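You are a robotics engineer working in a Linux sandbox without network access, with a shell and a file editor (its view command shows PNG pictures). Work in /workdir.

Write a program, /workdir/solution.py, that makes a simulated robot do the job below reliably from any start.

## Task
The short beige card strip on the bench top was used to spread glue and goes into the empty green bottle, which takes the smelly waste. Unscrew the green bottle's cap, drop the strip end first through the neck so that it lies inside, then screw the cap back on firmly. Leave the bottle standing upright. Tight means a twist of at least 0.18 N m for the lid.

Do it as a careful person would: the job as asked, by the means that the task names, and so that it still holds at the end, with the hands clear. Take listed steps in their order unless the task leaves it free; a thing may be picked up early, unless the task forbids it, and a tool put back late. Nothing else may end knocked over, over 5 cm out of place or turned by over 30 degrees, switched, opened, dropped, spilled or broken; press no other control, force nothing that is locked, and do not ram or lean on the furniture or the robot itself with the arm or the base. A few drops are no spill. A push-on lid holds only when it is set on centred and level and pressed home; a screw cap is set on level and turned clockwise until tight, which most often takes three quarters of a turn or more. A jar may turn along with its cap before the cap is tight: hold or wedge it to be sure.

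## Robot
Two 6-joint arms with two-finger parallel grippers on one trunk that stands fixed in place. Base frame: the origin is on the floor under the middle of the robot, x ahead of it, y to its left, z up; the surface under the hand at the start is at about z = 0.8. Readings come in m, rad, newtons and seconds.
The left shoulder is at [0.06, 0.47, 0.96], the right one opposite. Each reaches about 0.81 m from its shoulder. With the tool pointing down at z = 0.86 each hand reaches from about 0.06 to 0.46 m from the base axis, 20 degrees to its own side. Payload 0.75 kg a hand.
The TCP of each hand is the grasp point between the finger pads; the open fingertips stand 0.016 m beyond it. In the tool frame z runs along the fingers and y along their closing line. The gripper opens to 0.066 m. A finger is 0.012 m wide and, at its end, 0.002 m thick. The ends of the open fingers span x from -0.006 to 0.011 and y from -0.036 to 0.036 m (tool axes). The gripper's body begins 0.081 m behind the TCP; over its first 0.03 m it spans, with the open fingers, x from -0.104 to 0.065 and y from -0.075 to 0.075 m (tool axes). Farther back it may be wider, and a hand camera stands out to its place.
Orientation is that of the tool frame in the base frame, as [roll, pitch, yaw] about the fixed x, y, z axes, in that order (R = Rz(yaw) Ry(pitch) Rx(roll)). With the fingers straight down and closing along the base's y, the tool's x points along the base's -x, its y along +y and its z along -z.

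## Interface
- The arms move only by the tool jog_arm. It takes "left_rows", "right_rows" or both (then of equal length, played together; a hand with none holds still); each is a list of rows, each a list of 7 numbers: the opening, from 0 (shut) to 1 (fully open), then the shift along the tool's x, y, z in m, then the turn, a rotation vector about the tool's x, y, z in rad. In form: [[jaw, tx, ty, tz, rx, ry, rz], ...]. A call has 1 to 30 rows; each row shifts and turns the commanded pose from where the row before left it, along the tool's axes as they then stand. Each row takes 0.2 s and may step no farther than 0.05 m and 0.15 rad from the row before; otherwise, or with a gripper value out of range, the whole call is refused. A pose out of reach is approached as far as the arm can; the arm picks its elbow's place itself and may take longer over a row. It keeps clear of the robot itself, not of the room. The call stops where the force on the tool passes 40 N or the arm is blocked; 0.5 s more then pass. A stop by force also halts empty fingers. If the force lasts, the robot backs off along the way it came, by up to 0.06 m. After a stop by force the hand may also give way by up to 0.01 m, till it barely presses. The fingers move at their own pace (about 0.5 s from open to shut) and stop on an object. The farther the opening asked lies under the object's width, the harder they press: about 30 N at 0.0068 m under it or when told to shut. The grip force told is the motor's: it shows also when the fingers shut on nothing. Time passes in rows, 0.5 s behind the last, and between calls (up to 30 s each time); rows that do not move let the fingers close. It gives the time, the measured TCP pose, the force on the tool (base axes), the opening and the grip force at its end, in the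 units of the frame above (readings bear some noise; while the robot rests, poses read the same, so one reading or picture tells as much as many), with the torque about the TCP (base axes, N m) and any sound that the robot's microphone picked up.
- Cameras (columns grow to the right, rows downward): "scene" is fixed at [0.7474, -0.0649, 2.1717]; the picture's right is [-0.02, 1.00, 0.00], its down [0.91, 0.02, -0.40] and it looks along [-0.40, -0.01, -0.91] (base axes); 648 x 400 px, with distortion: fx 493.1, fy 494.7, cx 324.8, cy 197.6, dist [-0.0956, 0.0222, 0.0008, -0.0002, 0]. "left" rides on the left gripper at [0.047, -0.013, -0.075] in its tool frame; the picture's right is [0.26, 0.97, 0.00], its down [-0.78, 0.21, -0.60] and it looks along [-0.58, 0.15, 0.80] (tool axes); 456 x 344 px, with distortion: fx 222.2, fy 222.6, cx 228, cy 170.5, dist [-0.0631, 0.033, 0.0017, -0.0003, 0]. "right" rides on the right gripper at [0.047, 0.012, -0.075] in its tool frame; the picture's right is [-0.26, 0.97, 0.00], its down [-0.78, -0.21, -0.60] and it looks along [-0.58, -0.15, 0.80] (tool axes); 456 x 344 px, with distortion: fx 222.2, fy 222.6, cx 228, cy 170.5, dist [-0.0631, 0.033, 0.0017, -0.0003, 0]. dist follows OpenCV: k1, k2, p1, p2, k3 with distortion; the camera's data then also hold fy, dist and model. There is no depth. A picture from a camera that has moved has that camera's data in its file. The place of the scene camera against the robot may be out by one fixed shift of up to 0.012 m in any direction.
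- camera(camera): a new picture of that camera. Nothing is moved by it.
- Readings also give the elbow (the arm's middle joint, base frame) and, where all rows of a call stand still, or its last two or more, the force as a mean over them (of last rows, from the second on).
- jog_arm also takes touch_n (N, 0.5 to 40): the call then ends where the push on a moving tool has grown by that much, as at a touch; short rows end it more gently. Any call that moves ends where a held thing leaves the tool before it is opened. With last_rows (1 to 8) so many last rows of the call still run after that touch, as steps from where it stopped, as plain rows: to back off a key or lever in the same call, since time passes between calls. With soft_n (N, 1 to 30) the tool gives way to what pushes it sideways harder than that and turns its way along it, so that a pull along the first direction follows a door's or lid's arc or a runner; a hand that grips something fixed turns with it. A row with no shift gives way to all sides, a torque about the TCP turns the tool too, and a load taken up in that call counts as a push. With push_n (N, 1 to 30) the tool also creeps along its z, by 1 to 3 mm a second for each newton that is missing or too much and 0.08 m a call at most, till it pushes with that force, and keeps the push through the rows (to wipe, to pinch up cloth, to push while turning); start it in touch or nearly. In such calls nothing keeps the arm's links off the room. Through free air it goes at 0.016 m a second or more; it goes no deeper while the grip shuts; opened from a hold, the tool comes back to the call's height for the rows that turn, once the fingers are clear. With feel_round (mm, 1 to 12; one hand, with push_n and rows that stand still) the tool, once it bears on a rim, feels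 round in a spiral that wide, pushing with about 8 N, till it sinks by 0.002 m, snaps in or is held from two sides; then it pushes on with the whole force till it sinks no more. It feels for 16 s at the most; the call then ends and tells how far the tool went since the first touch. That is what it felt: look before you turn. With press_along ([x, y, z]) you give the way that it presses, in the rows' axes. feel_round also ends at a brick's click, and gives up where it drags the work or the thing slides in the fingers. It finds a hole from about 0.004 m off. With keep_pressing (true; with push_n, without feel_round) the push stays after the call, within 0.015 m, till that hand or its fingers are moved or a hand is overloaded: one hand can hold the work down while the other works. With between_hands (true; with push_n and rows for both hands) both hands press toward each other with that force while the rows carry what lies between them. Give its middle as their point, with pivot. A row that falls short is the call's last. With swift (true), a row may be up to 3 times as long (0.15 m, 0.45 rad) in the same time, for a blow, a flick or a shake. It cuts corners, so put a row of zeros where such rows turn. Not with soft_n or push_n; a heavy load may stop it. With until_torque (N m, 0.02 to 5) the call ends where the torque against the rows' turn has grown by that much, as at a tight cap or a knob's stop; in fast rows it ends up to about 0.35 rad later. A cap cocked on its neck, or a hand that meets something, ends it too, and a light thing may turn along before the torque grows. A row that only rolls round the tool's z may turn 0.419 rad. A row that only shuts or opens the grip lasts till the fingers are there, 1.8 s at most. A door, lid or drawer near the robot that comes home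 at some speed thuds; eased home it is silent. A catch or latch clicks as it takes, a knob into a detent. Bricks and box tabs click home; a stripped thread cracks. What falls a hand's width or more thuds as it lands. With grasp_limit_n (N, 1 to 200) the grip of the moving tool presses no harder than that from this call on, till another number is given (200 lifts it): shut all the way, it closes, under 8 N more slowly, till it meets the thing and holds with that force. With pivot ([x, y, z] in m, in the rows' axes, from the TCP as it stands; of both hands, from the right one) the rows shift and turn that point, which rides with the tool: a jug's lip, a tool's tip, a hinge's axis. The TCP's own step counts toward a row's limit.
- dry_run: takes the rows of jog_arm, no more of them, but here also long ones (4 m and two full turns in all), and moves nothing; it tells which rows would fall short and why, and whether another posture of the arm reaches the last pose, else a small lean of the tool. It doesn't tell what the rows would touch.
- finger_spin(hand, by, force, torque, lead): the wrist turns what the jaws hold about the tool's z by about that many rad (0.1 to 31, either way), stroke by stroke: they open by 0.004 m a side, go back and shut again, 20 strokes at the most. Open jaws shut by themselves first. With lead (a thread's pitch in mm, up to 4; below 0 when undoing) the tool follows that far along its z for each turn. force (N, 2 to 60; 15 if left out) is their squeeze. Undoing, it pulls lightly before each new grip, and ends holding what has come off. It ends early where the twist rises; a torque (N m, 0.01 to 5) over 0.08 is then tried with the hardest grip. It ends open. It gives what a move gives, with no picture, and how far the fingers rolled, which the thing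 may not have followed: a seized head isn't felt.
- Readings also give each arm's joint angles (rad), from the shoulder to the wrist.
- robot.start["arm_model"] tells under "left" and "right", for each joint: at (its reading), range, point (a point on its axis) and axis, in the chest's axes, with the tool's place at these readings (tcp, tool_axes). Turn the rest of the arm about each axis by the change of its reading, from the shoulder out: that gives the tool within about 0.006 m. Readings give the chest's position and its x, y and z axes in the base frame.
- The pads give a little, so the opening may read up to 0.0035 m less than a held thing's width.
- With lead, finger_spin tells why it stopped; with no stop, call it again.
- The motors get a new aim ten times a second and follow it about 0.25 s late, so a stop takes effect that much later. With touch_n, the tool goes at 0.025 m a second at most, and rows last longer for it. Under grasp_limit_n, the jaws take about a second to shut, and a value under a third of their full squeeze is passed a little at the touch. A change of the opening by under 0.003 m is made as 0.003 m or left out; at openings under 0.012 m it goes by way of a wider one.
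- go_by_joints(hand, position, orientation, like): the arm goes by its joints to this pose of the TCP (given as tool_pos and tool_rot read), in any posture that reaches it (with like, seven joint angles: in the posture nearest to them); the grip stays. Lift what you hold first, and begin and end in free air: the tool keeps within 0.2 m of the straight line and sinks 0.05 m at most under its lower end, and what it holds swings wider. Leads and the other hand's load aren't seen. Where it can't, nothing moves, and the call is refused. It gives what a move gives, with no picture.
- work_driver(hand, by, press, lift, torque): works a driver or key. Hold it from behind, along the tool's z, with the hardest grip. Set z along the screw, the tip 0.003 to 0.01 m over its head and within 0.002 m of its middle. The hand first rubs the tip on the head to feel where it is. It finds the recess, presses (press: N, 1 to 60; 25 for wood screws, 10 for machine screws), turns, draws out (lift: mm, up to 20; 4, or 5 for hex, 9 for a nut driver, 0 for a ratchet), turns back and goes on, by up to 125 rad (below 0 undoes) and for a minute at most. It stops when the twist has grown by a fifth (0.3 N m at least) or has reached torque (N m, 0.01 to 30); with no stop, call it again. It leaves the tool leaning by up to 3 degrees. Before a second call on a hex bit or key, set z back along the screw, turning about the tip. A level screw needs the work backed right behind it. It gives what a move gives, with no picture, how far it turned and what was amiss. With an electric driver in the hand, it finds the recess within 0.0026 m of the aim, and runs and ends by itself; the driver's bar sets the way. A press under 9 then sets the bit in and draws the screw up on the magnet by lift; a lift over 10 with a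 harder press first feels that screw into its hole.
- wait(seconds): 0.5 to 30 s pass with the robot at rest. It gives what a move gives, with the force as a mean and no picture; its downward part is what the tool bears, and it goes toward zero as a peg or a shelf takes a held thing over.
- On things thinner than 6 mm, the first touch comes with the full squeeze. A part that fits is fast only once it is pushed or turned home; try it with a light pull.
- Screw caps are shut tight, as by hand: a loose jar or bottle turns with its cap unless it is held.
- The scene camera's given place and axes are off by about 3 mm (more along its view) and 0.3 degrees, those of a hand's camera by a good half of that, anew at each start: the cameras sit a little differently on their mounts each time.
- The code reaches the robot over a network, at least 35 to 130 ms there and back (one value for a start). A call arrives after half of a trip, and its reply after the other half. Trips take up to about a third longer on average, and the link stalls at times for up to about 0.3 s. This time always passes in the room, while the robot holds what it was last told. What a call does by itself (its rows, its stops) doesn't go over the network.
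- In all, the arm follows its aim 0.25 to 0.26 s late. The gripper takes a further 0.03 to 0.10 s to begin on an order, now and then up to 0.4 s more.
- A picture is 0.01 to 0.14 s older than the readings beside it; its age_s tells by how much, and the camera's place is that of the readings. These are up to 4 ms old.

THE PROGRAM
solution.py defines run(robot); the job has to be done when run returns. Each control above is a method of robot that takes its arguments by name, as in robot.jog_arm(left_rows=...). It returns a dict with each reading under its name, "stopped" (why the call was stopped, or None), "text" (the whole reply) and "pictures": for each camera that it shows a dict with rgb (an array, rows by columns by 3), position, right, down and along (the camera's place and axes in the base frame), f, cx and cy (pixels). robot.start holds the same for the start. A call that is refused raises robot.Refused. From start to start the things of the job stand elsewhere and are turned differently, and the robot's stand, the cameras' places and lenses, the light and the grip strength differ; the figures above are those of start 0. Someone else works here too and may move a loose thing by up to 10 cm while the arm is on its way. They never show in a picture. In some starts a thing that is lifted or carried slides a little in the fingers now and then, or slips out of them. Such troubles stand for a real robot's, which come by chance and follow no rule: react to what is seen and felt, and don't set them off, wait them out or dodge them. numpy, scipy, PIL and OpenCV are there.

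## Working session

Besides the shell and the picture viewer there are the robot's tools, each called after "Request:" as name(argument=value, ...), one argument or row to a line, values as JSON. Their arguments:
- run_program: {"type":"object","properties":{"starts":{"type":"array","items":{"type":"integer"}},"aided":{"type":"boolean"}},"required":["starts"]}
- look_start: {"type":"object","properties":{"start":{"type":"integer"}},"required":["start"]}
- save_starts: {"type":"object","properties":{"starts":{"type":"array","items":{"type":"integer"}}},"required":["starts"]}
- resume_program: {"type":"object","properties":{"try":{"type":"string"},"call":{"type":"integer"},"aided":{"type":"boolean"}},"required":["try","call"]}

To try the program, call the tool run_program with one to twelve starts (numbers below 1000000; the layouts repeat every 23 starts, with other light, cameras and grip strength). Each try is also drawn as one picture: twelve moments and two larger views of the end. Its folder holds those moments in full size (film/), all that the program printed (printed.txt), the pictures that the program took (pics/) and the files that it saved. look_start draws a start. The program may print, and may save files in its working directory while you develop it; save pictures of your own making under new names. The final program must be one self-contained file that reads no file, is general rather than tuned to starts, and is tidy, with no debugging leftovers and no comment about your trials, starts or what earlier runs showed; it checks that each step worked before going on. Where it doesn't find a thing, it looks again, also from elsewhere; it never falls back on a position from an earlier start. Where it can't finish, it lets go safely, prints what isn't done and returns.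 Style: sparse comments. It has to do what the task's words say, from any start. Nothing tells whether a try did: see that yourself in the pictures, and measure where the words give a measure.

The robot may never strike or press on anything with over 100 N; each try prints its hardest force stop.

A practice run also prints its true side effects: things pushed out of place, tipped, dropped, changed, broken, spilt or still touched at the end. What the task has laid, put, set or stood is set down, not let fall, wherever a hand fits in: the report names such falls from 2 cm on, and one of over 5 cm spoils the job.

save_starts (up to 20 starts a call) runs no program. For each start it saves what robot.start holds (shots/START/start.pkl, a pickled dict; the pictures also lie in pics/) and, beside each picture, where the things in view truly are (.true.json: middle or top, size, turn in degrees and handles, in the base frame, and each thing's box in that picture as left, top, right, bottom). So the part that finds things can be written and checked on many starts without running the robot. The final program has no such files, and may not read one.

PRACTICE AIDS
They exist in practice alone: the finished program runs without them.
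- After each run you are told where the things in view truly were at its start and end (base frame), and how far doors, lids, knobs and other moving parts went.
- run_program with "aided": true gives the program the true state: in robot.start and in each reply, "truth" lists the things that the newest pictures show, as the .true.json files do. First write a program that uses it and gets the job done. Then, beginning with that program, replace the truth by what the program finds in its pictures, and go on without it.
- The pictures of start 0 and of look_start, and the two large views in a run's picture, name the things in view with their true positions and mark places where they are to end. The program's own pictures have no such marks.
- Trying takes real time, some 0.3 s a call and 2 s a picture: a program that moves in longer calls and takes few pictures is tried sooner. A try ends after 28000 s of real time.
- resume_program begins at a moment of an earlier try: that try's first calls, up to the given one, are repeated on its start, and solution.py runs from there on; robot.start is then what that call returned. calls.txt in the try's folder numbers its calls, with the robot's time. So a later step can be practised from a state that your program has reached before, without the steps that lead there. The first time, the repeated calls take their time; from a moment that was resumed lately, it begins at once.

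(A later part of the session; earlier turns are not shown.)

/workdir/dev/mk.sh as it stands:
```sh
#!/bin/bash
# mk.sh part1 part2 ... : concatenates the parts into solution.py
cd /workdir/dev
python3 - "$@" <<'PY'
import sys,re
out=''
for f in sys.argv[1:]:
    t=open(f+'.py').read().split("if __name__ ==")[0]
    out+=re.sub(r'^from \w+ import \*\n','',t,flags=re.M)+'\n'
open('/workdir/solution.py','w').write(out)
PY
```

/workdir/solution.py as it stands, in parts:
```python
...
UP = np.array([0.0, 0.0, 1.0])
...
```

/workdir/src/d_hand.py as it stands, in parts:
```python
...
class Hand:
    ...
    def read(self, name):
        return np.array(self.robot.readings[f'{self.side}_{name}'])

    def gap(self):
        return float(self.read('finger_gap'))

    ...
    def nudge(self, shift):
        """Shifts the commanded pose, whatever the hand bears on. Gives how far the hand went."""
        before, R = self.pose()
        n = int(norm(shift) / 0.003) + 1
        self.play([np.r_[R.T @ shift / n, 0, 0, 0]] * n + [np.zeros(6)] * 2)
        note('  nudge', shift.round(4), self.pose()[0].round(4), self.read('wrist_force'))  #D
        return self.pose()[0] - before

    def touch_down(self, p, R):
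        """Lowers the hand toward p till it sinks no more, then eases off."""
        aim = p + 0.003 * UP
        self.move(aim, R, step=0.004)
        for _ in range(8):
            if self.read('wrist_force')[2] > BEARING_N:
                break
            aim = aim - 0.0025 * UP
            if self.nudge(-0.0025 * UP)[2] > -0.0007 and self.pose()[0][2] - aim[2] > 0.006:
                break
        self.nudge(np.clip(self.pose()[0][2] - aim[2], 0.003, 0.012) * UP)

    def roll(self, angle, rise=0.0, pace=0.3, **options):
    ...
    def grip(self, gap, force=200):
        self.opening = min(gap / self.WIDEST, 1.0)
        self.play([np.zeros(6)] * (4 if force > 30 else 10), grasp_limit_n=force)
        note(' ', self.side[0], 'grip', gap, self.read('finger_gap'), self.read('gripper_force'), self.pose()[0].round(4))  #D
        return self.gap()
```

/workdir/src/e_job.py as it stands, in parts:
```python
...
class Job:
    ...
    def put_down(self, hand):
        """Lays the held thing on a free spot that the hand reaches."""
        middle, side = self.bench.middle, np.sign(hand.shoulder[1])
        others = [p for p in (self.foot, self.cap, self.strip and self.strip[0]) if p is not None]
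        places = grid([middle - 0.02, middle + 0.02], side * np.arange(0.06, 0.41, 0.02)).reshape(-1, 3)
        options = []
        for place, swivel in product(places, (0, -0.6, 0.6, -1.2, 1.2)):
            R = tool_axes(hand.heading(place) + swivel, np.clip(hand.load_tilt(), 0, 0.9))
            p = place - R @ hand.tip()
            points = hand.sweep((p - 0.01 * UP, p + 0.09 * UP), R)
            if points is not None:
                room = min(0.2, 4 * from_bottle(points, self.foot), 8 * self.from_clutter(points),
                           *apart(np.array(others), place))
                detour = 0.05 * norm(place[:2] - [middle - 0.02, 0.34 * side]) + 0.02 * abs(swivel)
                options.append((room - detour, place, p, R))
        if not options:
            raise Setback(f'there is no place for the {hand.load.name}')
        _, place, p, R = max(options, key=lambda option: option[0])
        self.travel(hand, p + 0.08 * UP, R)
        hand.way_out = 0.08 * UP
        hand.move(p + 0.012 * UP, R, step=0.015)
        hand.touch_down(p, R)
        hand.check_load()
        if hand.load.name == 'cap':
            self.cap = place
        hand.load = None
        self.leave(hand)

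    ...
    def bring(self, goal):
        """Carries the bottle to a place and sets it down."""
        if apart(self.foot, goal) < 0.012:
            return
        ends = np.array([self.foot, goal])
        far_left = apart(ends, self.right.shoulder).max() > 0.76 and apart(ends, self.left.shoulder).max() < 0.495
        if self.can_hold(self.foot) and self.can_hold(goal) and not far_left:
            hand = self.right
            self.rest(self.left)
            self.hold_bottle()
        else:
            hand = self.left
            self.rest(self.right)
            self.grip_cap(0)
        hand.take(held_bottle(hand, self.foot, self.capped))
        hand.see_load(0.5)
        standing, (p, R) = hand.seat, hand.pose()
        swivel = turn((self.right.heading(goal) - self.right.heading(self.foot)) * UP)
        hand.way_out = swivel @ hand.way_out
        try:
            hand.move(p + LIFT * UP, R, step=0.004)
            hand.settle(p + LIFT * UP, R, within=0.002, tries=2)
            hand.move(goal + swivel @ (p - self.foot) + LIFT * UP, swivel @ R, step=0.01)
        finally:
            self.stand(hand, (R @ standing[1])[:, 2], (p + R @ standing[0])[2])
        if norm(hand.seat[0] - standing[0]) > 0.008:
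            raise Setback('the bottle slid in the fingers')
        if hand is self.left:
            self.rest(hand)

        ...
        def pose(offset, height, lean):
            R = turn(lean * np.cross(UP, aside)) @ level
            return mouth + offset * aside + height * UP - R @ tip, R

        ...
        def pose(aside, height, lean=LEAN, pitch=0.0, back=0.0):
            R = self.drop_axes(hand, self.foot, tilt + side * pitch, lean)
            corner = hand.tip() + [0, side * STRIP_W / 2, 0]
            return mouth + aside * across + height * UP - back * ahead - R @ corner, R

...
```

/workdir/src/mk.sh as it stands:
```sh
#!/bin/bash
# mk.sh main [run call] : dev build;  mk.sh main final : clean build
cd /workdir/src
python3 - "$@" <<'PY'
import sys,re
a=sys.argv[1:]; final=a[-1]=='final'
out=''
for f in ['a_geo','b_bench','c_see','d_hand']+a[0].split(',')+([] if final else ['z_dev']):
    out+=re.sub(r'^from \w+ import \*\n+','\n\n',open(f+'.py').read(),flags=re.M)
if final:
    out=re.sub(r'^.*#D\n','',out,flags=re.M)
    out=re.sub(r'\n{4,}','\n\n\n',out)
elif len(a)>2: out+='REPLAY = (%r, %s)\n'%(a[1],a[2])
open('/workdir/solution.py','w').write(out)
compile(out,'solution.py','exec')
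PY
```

Request:
resume_program(
  try="065_start720013",
  call=201,
  aided=true,
)

```text
start 720013: the program ran to its end; ended at 420 s after 30 calls; force stops 0; side effects: none; picture: runs/074_start720013/film.png
truly, at the start (base frame, m): thinner bottle middle [0.453, 0.206, 0.901], turned 93.0 degrees; card strip middle [0.459, 0.11, 0.801], turned 124.0 degrees; lid middle [0.453, 0.206, 0.998], turned 93.0 degrees; lasting margin middle [0.571, -0.298, 0.9], its own corners [[0.64, -0.27, 0.887], [0.522, -0.269, 0.914], [0.522, -0.322, 0.914], [0.64, -0.337, 0.887]], 44% lying open
truly, at the end (base frame, m): thinner bottle middle [0.454, 0.209, 0.901], turned 95.0 degrees; lid middle [0.454, 0.209, 0.999], turned 93.0 degrees; bench stove knob middle [0.55, 0.408, 0.858], turned to 0.0 degrees (shut 0.0, open 150.0); bound insole middle [0.65, 0.151, 0.807], turned 2.0 degrees; bound insole middle [0.65, 0.151, 0.802], turned 0.0 degrees; shoe on its last middle [0.64, -0.001, 0.853], turned -180.0 degrees; bench gas stove middle [0.734, 0.39, 0.867], turned -90.0 degrees; lasting margin middle [0.571, -0.152, 0.901], its own corners [[0.64, -0.113, 0.887], [0.522, -0.128, 0.915], [0.522, -0.181, 0.916], [0.64, -0.18, 0.887]], 49% lying open; lasting margin middle [0.571, -0.298, 0.9], its own corners [[0.64, -0.27, 0.887], [0.522, -0.269, 0.914], [0.522, -0.322, 0.914], [0.64, -0.337, 0.887]], 44% lying open; shoe on its last middle [0.64, -0.151, 0.853], turned -180.0 degrees
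truly, parts that move: bench stove knob turns from 0 (shut) to 150 (open) degrees: 0 at the start, 0 to 0 on the way, 0 at the end
up 395.1 [0.4489, 0.2143, 1.0098] 0.0309 None [([0.45, 0.207, 0.902], 1), ([0.449, 0.208, 0.999], 1)]
0.55 397.5 [0.4486, 0.2142, 1.0098] 0.0369 None [([0.454, 0.207, 0.902], 1), ([0.452, 0.207, 0.999], 1)]
0.7 399.5 [0.4488, 0.2143, 1.0094] 0.0459 None [([0.456, 0.209, 0.901], 0), ([0.456, 0.209, 0.999], 0)]
1 402.0 [0.4489, 0.2143, 1.0092] 0.0657 None [([0.456, 0.209, 0.901], 0), ([0.456, 0.209, 0.999], 0)]
0.7 403.5 [0.4491, 0.2145, 1.009] 0.0459 None [([0.456, 0.209, 0.901], 0), ([0.456, 0.209, 0.999], 0)]
shut 405.1 [0.4481, 0.2148, 1.009] 0.0309 None [([0.451, 0.208, 0.902], 2), ([0.449, 0.206, 0.999], 2)]
0.7 407.5 [0.4483, 0.2148, 1.0086] 0.0459 None [([0.454, 0.209, 0.901], 0), ([0.454, 0.209, 0.999], 0)]
1 409.9 [0.4484, 0.2149, 1.0085] 0.066 None [([0.454, 0.209, 0.901], 0), ([0.454, 0.209, 0.999], 0)]
lift 411.3 [0.4486, 0.2151, 1.0143] 0.066 None [([0.454, 0.209, 0.901], 0), ([0.454, 0.209, 0.999], 0)]
lift 412.7 [0.4493, 0.2146, 1.0178] 0.066 None [([0.454, 0.209, 0.901], 0), ([0.454, 0.209, 0.999], 0)]
lift 414.0 [0.449, 0.2146, 1.0198] 0.066 None [([0.454, 0.209, 0.901], 0), ([0.454, 0.209, 0.999], 0)]
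lift 415.4 [0.4494, 0.2145, 1.0243] 0.066 None [([0.454, 0.209, 0.901], 0), ([0.454, 0.209, 0.999], 0)]
lift 416.7 [0.449, 0.2144, 1.0274] 0.066 None [([0.454, 0.209, 0.901], 0), ([0.454, 0.209, 0.999], 0)]
lift 418.1 [0.4486, 0.2146, 1.0302] 0.066 None [([0.454, 0.209, 0.901], 0), ([0.454, 0.209, 0.999], 0)]
lift 419.5 [0.4493, 0.2142, 1.034] 0.066 None [([0.454, 0.209, 0.901], 0), ([0.454, 0.209, 0.999], 0)]
```

```bash
cd /workdir && cp /tmp/solution_063.py solution.py; python3 - <<EOF
import glob,numpy as np,cv2
fs=sorted(glob.glob('/workdir/runs/074_start720013/pics/*_left.png'))[-15:]
ims=[]
for f in [fs[i] for i in (0,1,2,3,5,7,10,14)]:
    im=cv2.resize(cv2.imread(f)[20:230,100:400],(450,315),interpolation=cv2.INTER_CUBIC); cv2.putText(im,f.split('/')[-1][:-4],(4,18),0,0.6,(0,255,255),2); ims.append(im)
cv2.imwrite('/tmp/m2.png',np.vstack([np.hstack(ims[i:i+4]) for i in range(0,len(ims),4)]))
EOF
```

```text
(no output)
```

View /tmp/m2.png

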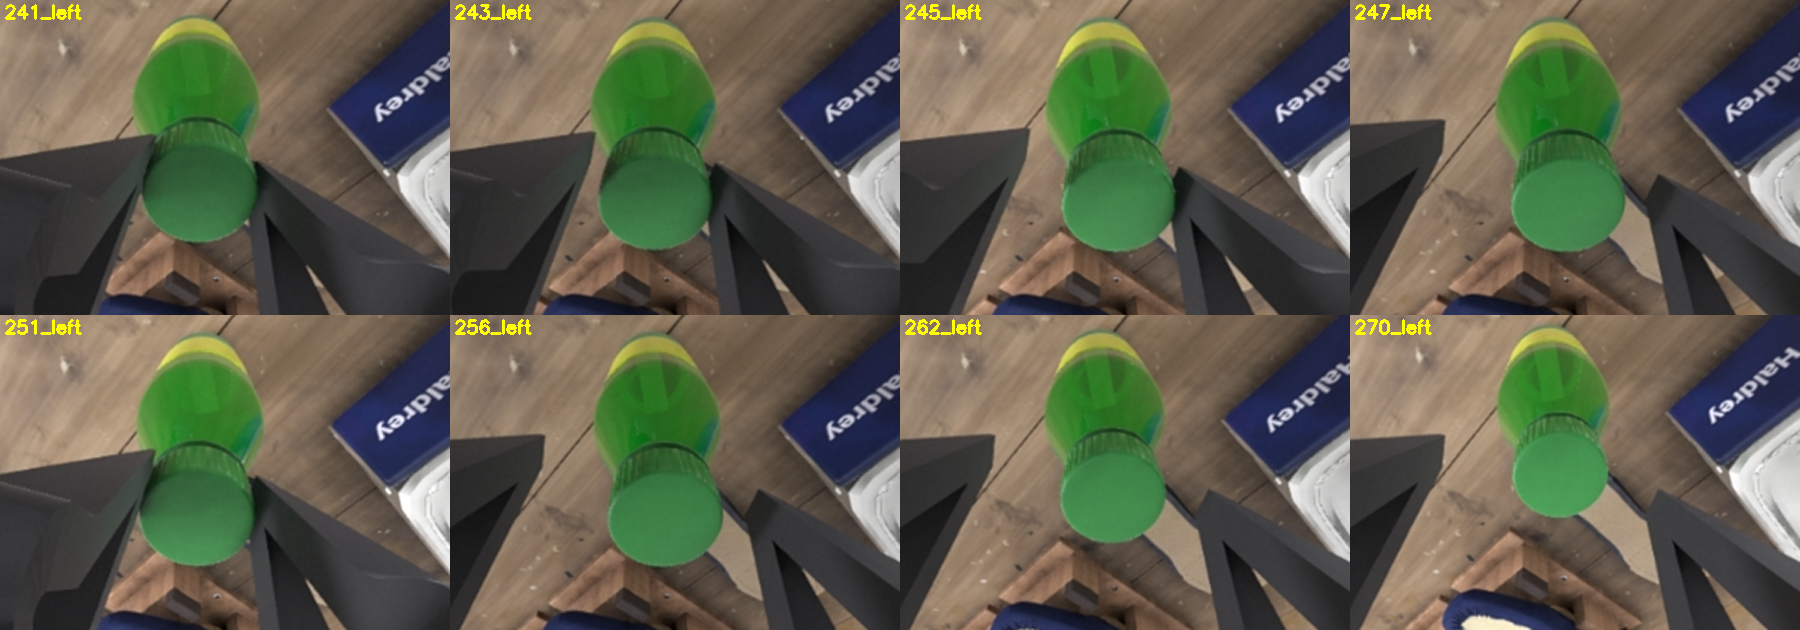

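```bash
cd /workdir && python3 - <<EOF
import glob,numpy as np,cv2
ims=[]
for r,idx in (('072',(-6,-4,-2,-1)),('073',(-5,-4,-2,-1))):
    fs=sorted(glob.glob('/workdir/runs/%s_start720013/pics/*_left.png'%r))
    for f in [fs[i] for i in idx]:
        im=cv2.resize(cv2.imread(f)[0:230,100:430],(450,315),interpolation=cv2.INTER_CUBIC); cv2.putText(im,r+' '+f.split('/')[-1][:-4],(4,18),0,0.6,(0,255,255),2); ims.append(im)
cv2.imwrite('/tmp/m2.png',np.vstack([np.hstack(ims[i:i+4]) for i in range(0,len(ims),4)]))
EOF
sed -n 1170,1268p solution.py
```

```text
    def take_cap_off(self):
        hand = self.left
        self.hold_bottle()
        self.grip_cap(STROKE)
        self.tight = False
        if abs(hand.gap() - CAP_GAP) > 0.003:
            self.capped = False
            raise Lost('the cap is not in sight')
        hand.move(hand.pose()[0] + 0.002 * UP)
        stopped = hand.roll(-STROKE - hand.joints()[5], rise=0.004)
        if stopped:
            raise Setback(stopped)
        (p, R), low = hand.pose(), self.right.pose()[0]
        hand.move(p + 0.018 * UP, R, step=0.003)
        if (hand.pose()[0] - p - self.right.pose()[0] + low)[2] < 0.011 or hand.gap() < 0.025:
            raise Setback('the cap is still on')
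        self.capped = False
        hand.take(held_cap())

    def fetch_cap(self):
        hand, R = self.left, tool_axes(0)
        hand.grip(0.055)
        self.travel(hand, self.cap + 0.15 * UP, R)
        hand.way_out = 0.08 * UP
        self.see_cap(level=True)
        hand.settle(self.cap + 0.045 * UP, R, within=0.002)
        hand.settle(self.see_cap() + CAP_GRIP * UP, R)
        hand.grip(0)
        self.cap = None
        if not hand.take(held_cap()):
            raise Setback('the fingers missed the cap')
        hand.move(hand.pose()[0] + 0.015 * UP, step=0.005)
        if not hand.see_load(0.45):
            raise Setback('the cap sits badly in the fingers')

    def seat_cap(self):
        """Sets the cap on aslant, draws it till its low side hooks on the neck, and levels it under a light push."""
        hand, tip = self.left, self.left.tip()
        mouth, level = self.over_mouth(0.4 - STROKE)
        aside = level[:, 1]

        def pose(offset, height, lean):
            R = turn(lean * np.cross(UP, aside)) @ level
            return mouth + offset * aside + height * UP - R @ tip, R

        def height():
            p, R = hand.pose()
            return (p + R @ tip - mouth)[2]

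        for _ in range(4):
            if not hand.see_load(0.45):
                raise Setback('the cap sits badly in the fingers')
            tip = tip if norm(hand.tip() - tip) < 0.004 else hand.tip()
            hand.move(*pose(0.005, 0.014, SLANT))
            hand.settle(*pose(0.005, 0.008, SLANT), tries=2)
            hand.move(*pose(0.005, -0.001, SLANT), step=0.002)
            downward = dict(push_n=2, press_along=list(-hand.pose()[1][2]))
            hand.play([np.zeros(6)] * 4, **downward)
            landed = height()
            hand.line(*pose(-0.005, height(), SLANT), step=0.0015, **downward)
            hand.line(*pose(-0.003, height(), 0), step=0.0015, push_n=2)
            hand.roll(0.6, pace=0.1, push_n=3)
            if height() < max(landed - 0.004, -0.007) and hand.holds():
                self.capped, hand.load = True, None
                return mouth
            hand.move(hand.pose()[0] + 0.014 * UP, step=0.003)
            hand.move(*pose(0, 0.014, 0))
            mouth = self.see_bottle(hand)
        raise Setback('the cap does not go over the neck')

    def bears_twist(self):
        """Turns the cap on in small steps till the wrist, at rest, reads the full twist."""
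        for _ in range(10):
            self.left.roll(0.015)
            if self.left.read('torque')[2] > TORQUE:
                return True
        return False

    def tighten(self, mouth):
        hand, turned = self.left, 0.0
        for _ in range(4):
            hand.grip(0.042)
            hand.roll(-STROKE - hand.joints()[5])
            hand.settle(mouth + 0.009 * UP, tool_axes(hand.heading(mouth), 0, -STROKE))
            if abs(hand.grip(0) - CAP_GAP) > 0.003:
                raise Setback('the fingers missed the cap')
            hand.move(hand.pose()[0] - 0.002 * UP)
            begin = hand.joints()[5]
            stopped = hand.roll(STROKE - begin, rise=-0.004, pace=0.2, until_torque=TORQUE)
            turned += hand.joints()[5] - begin
            if stopped and self.bears_twist():
                if turned < 3.5:
                    raise Setback(f'the cap binds after only {np.degrees(turned):.0f} degrees')
                print(f'The cap bears {hand.read("torque")[2]:.2f} N m after {np.degrees(turned):.0f} degrees.')
                return
        raise Setback('the cap does not get tight')

    # The strip
```

View /tmp/m2.png

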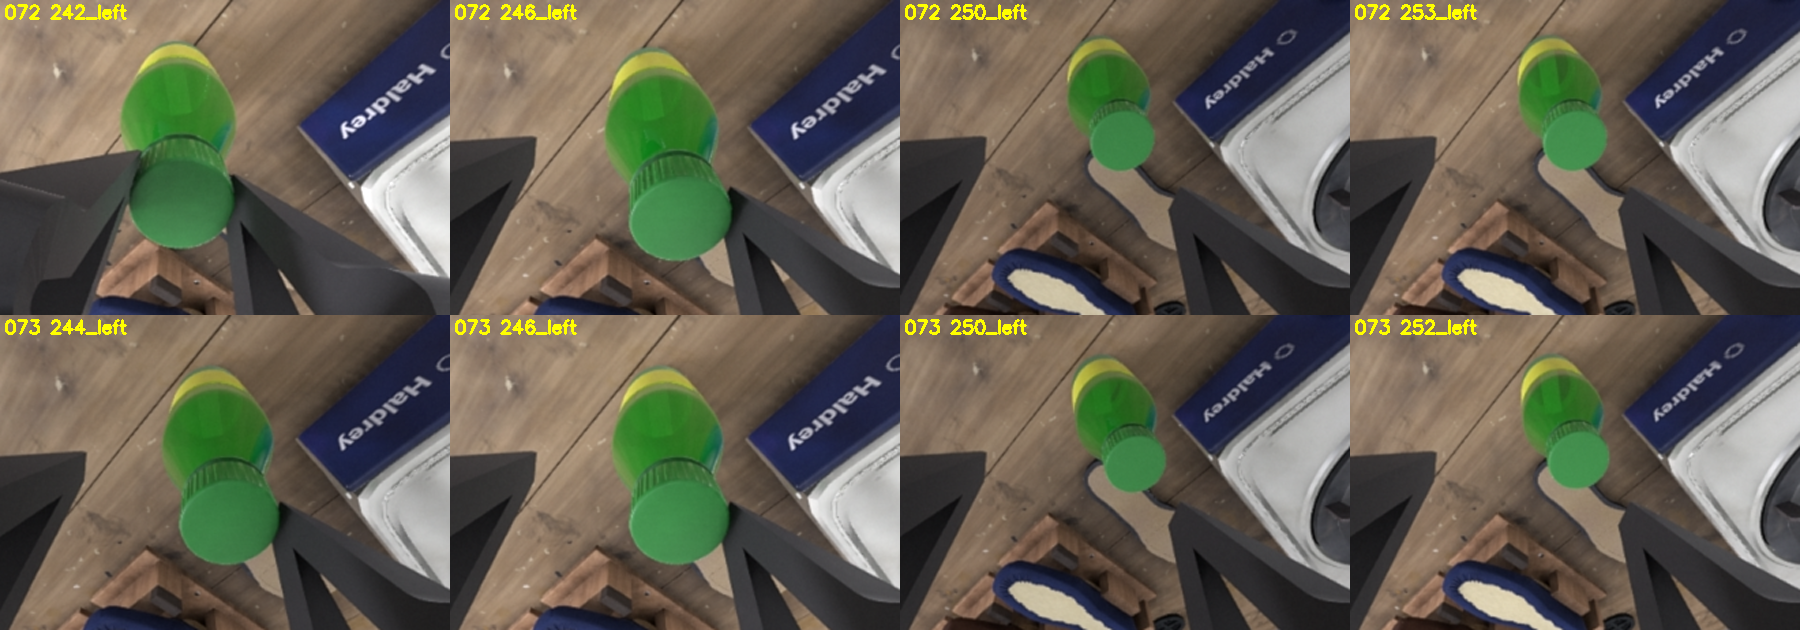

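```bash
cd /workdir && cat > /tmp/probe.py <<'EOF'
def run(robot):
    def show(tag, r):
        c = robot.camera(camera='left')
        print(tag, r['left_finger_gap'], [(t['centre'], t['tilt']) for t in c['truth'] if t['name'] in ('thinner bottle',)])
    def go(tag, g, x=0, y=0, z=0, rz=0, n=1, f=200):
        show(tag, robot.jog_arm(left_rows=[[g, x, y, z, 0, 0, rz]] * n + [[g, 0, 0, 0, 0, 0, 0]] * 3, grasp_limit_n=f))
    go('up', 0, z=-0.003)
    VARIANT
    go('lift', 1, z=-0.012, n=5)
EOF
sed "s/VARIANT/go('a', 0.59); go('b', 1)/" /tmp/probe.py > solution.py
```

```text
(no output)
```

Request:
resume_program(
  try="065_start720013",
  call=201,
  aided=true,
)

```text
start 720013: the program ran to its end; ended at 402 s after 8 calls; force stops 0; side effects: none; picture: runs/075_start720013/film.png
truly, at the start (base frame, m): thinner bottle middle [0.453, 0.206, 0.901], turned 93.0 degrees; card strip middle [0.459, 0.11, 0.801], turned 124.0 degrees; lid middle [0.453, 0.206, 0.998], turned 93.0 degrees; lasting margin middle [0.571, -0.298, 0.9], its own corners [[0.64, -0.27, 0.887], [0.522, -0.269, 0.914], [0.522, -0.322, 0.914], [0.64, -0.337, 0.887]], 44% lying open
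truly, at the end (base frame, m): thinner bottle middle [0.456, 0.209, 0.901], turned 95.0 degrees; lid middle [0.456, 0.209, 0.999], turned 93.0 degrees; bench stove knob middle [0.55, 0.408, 0.858], turned to 0.0 degrees (shut 0.0, open 150.0); bound insole middle [0.65, 0.151, 0.807], turned 2.0 degrees; bound insole middle [0.65, 0.151, 0.802], turned 0.0 degrees; shoe on its last middle [0.64, -0.001, 0.853], turned -180.0 degrees; lasting margin middle [0.571, -0.298, 0.9], its own corners [[0.64, -0.27, 0.887], [0.522, -0.269, 0.914], [0.522, -0.322, 0.914], [0.64, -0.337, 0.887]], 44% lying open; bench gas stove middle [0.734, 0.39, 0.867], turned -90.0 degrees; lasting margin middle [0.571, -0.152, 0.901], its own corners [[0.64, -0.113, 0.887], [0.522, -0.128, 0.915], [0.522, -0.181, 0.916], [0.64, -0.18, 0.887]], 49% lying open
truly, parts that move: bench stove knob turns from 0 (shut) to 150 (open) degrees: 0 at the start, 0 to 0 on the way, 0 at the end
up 0.0309 [([0.45, 0.207, 0.902], 1)]
a 0.0387 [([0.454, 0.208, 0.902], 1)]
b 0.0657 [([0.456, 0.209, 0.901], 0)]
lift 0.0657 [([0.456, 0.209, 0.901], 0)]
```

```bash
cd /workdir && sed "s/VARIANT/go('a', 0.55); go('b', 0.7); go('c', 0.85); go('d', 1)/" /tmp/probe.py > solution.py
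```

```text
(no output)
```

Request:
resume_program(
  try="065_start720013",
  call=201,
  aided=true,
)

```text
start 720013: the program ran to its end; ended at 408 s after 12 calls; force stops 0; side effects: none; picture: runs/076_start720013/film.png
truly, at the start (base frame, m): thinner bottle middle [0.453, 0.206, 0.901], turned 93.0 degrees; card strip middle [0.459, 0.11, 0.801], turned 124.0 degrees; lid middle [0.453, 0.206, 0.998], turned 93.0 degrees; lasting margin middle [0.571, -0.298, 0.9], its own corners [[0.64, -0.27, 0.887], [0.522, -0.269, 0.914], [0.522, -0.322, 0.914], [0.64, -0.337, 0.887]], 44% lying open
truly, at the end (base frame, m): thinner bottle middle [0.456, 0.208, 0.901], turned 95.0 degrees; lid middle [0.456, 0.208, 0.999], turned 93.0 degrees; bench stove knob middle [0.55, 0.408, 0.858], turned to 0.0 degrees (shut 0.0, open 150.0); bound insole middle [0.65, 0.151, 0.807], turned 2.0 degrees; bound insole middle [0.65, 0.151, 0.802], turned 0.0 degrees; shoe on its last middle [0.64, -0.001, 0.853], turned -180.0 degrees; lasting margin middle [0.571, -0.298, 0.9], its own corners [[0.64, -0.27, 0.887], [0.522, -0.269, 0.914], [0.522, -0.322, 0.914], [0.64, -0.337, 0.887]], 44% lying open; bench gas stove middle [0.734, 0.39, 0.867], turned -90.0 degrees; lasting margin middle [0.571, -0.152, 0.901], its own corners [[0.64, -0.113, 0.887], [0.522, -0.128, 0.915], [0.522, -0.181, 0.916], [0.64, -0.18, 0.887]], 49% lying open
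truly, parts that move: bench stove knob turns from 0 (shut) to 150 (open) degrees: 0 at the start, 0 to 0 on the way, 0 at the end
up 0.0309 [([0.45, 0.207, 0.902], 1)]
a 0.0369 [([0.454, 0.207, 0.902], 1)]
b 0.0459 [([0.456, 0.208, 0.901], 0)]
c 0.0558 [([0.456, 0.208, 0.901], 0)]
d 0.0657 [([0.456, 0.208, 0.901], 0)]
lift 0.0657 [([0.456, 0.208, 0.901], 0)]
```

```bash
cd /workdir && sed "s/VARIANT/go('a', 0.59); go('w', 0.59, n=15); go('b', 1)/" /tmp/probe.py > solution.py
```

```text
(no output)
```

Request:
resume_program(
  try="065_start720013",
  call=201,
  aided=true,
)

```text
start 720013: the program ran to its end; ended at 406 s after 10 calls; force stops 0; side effects: none; picture: runs/077_start720013/film.png
truly, at the start (base frame, m): thinner bottle middle [0.453, 0.206, 0.901], turned 93.0 degrees; card strip middle [0.459, 0.11, 0.801], turned 124.0 degrees; lid middle [0.453, 0.206, 0.998], turned 93.0 degrees; lasting margin middle [0.571, -0.298, 0.9], its own corners [[0.64, -0.27, 0.887], [0.522, -0.269, 0.914], [0.522, -0.322, 0.914], [0.64, -0.337, 0.887]], 44% lying open
truly, at the end (base frame, m): thinner bottle middle [0.463, 0.213, 0.901], turned 95.0 degrees; lid middle [0.463, 0.213, 0.999], turned 94.0 degrees; bench stove knob middle [0.55, 0.408, 0.858], turned to 0.0 degrees (shut 0.0, open 150.0); bound insole middle [0.65, 0.151, 0.807], turned 2.0 degrees; bound insole middle [0.65, 0.151, 0.802], turned 0.0 degrees; shoe on its last middle [0.64, -0.001, 0.853], turned -180.0 degrees; lasting margin middle [0.571, -0.298, 0.9], its own corners [[0.64, -0.27, 0.887], [0.522, -0.269, 0.914], [0.522, -0.322, 0.914], [0.64, -0.337, 0.887]], 44% lying open; bench gas stove middle [0.734, 0.39, 0.867], turned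 -90.0 degrees; lasting margin middle [0.571, -0.152, 0.901], its own corners [[0.64, -0.113, 0.887], [0.522, -0.128, 0.915], [0.522, -0.181, 0.916], [0.64, -0.18, 0.887]], 49% lying open
truly, parts that move: bench stove knob turns from 0 (shut) to 150 (open) degrees: 0 at the start, 0 to 0 on the way, 0 at the end
up 0.0309 [([0.45, 0.207, 0.902], 1)]
a 0.0387 [([0.454, 0.208, 0.902], 1)]
w 0.0387 [([0.454, 0.208, 0.902], 1)]
b 0.0657 [([0.463, 0.213, 0.901], 0)]
lift 0.0657 [([0.463, 0.213, 0.901], 0)]
```

```bash
cd /workdir && cp /tmp/solution_063.py solution.py
```

```text
(no output)
```

```bash
cd /workdir/src && cp -r /workdir/src /tmp/src_063 && python3 - <<'EOF'
s=open('d_hand.py').read()
old="""        self.nudge(np.clip(self.pose()[0][2] - aim[2], 0.003, 0.012) * UP)
"""
new="""        risen = self.nudge(np.clip(self.pose()[0][2] - aim[2], 0.003, 0.012) * UP)[2]
        if self.load and risen > 0.001:
            self.nudge(-(risen + 0.003) * UP)
"""
assert s.count(old)==1
s=s.replace(old,new)
old='''"""Lowers the hand toward p till it sinks no more, then eases off."""'''
assert s.count(old)==1
s=s.replace(old,'''"""Lowers the hand toward p till it sinks no more, then eases off, but leaves a held thing standing."""''')
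old="""grasp_limit_n=force)
        return self.gap()
"""
new=old+'''
    def let_go(self):
        """Opens in stages, so that a thing that clings to a finger comes off it."""
        self.load, gap = None, self.gap()
        for more in (0.006, 0.015, self.WIDEST):
            self.grip(gap + more)
'''
assert s.count(old)==1
s=s.replace(old,new)
open('d_hand.py','w').write(s)
s=open('e_job.py').read()
old="""        finally:
            hand.load = None
            hand.grip(hand.WIDEST)
"""
assert s.count(old)==1
s=s.replace(old,"""        finally:
            hand.let_go()
""")
old="""            self.cap = place
        hand.load = None
"""
assert s.count(old)==1
s=s.replace(old,"""            self.cap = place
        hand.let_go()
""")
open('e_job.py','w').write(s)
EOF
./mk.sh e_job final; cd /workdir; diff /tmp/solution_063.py solution.py; awk 'length>120' solution.py; cp solution.py /tmp/solution_078.py
```

```text
Traceback (most recent call last):
  File "<stdin>", line 23, in <module>
AssertionError
```

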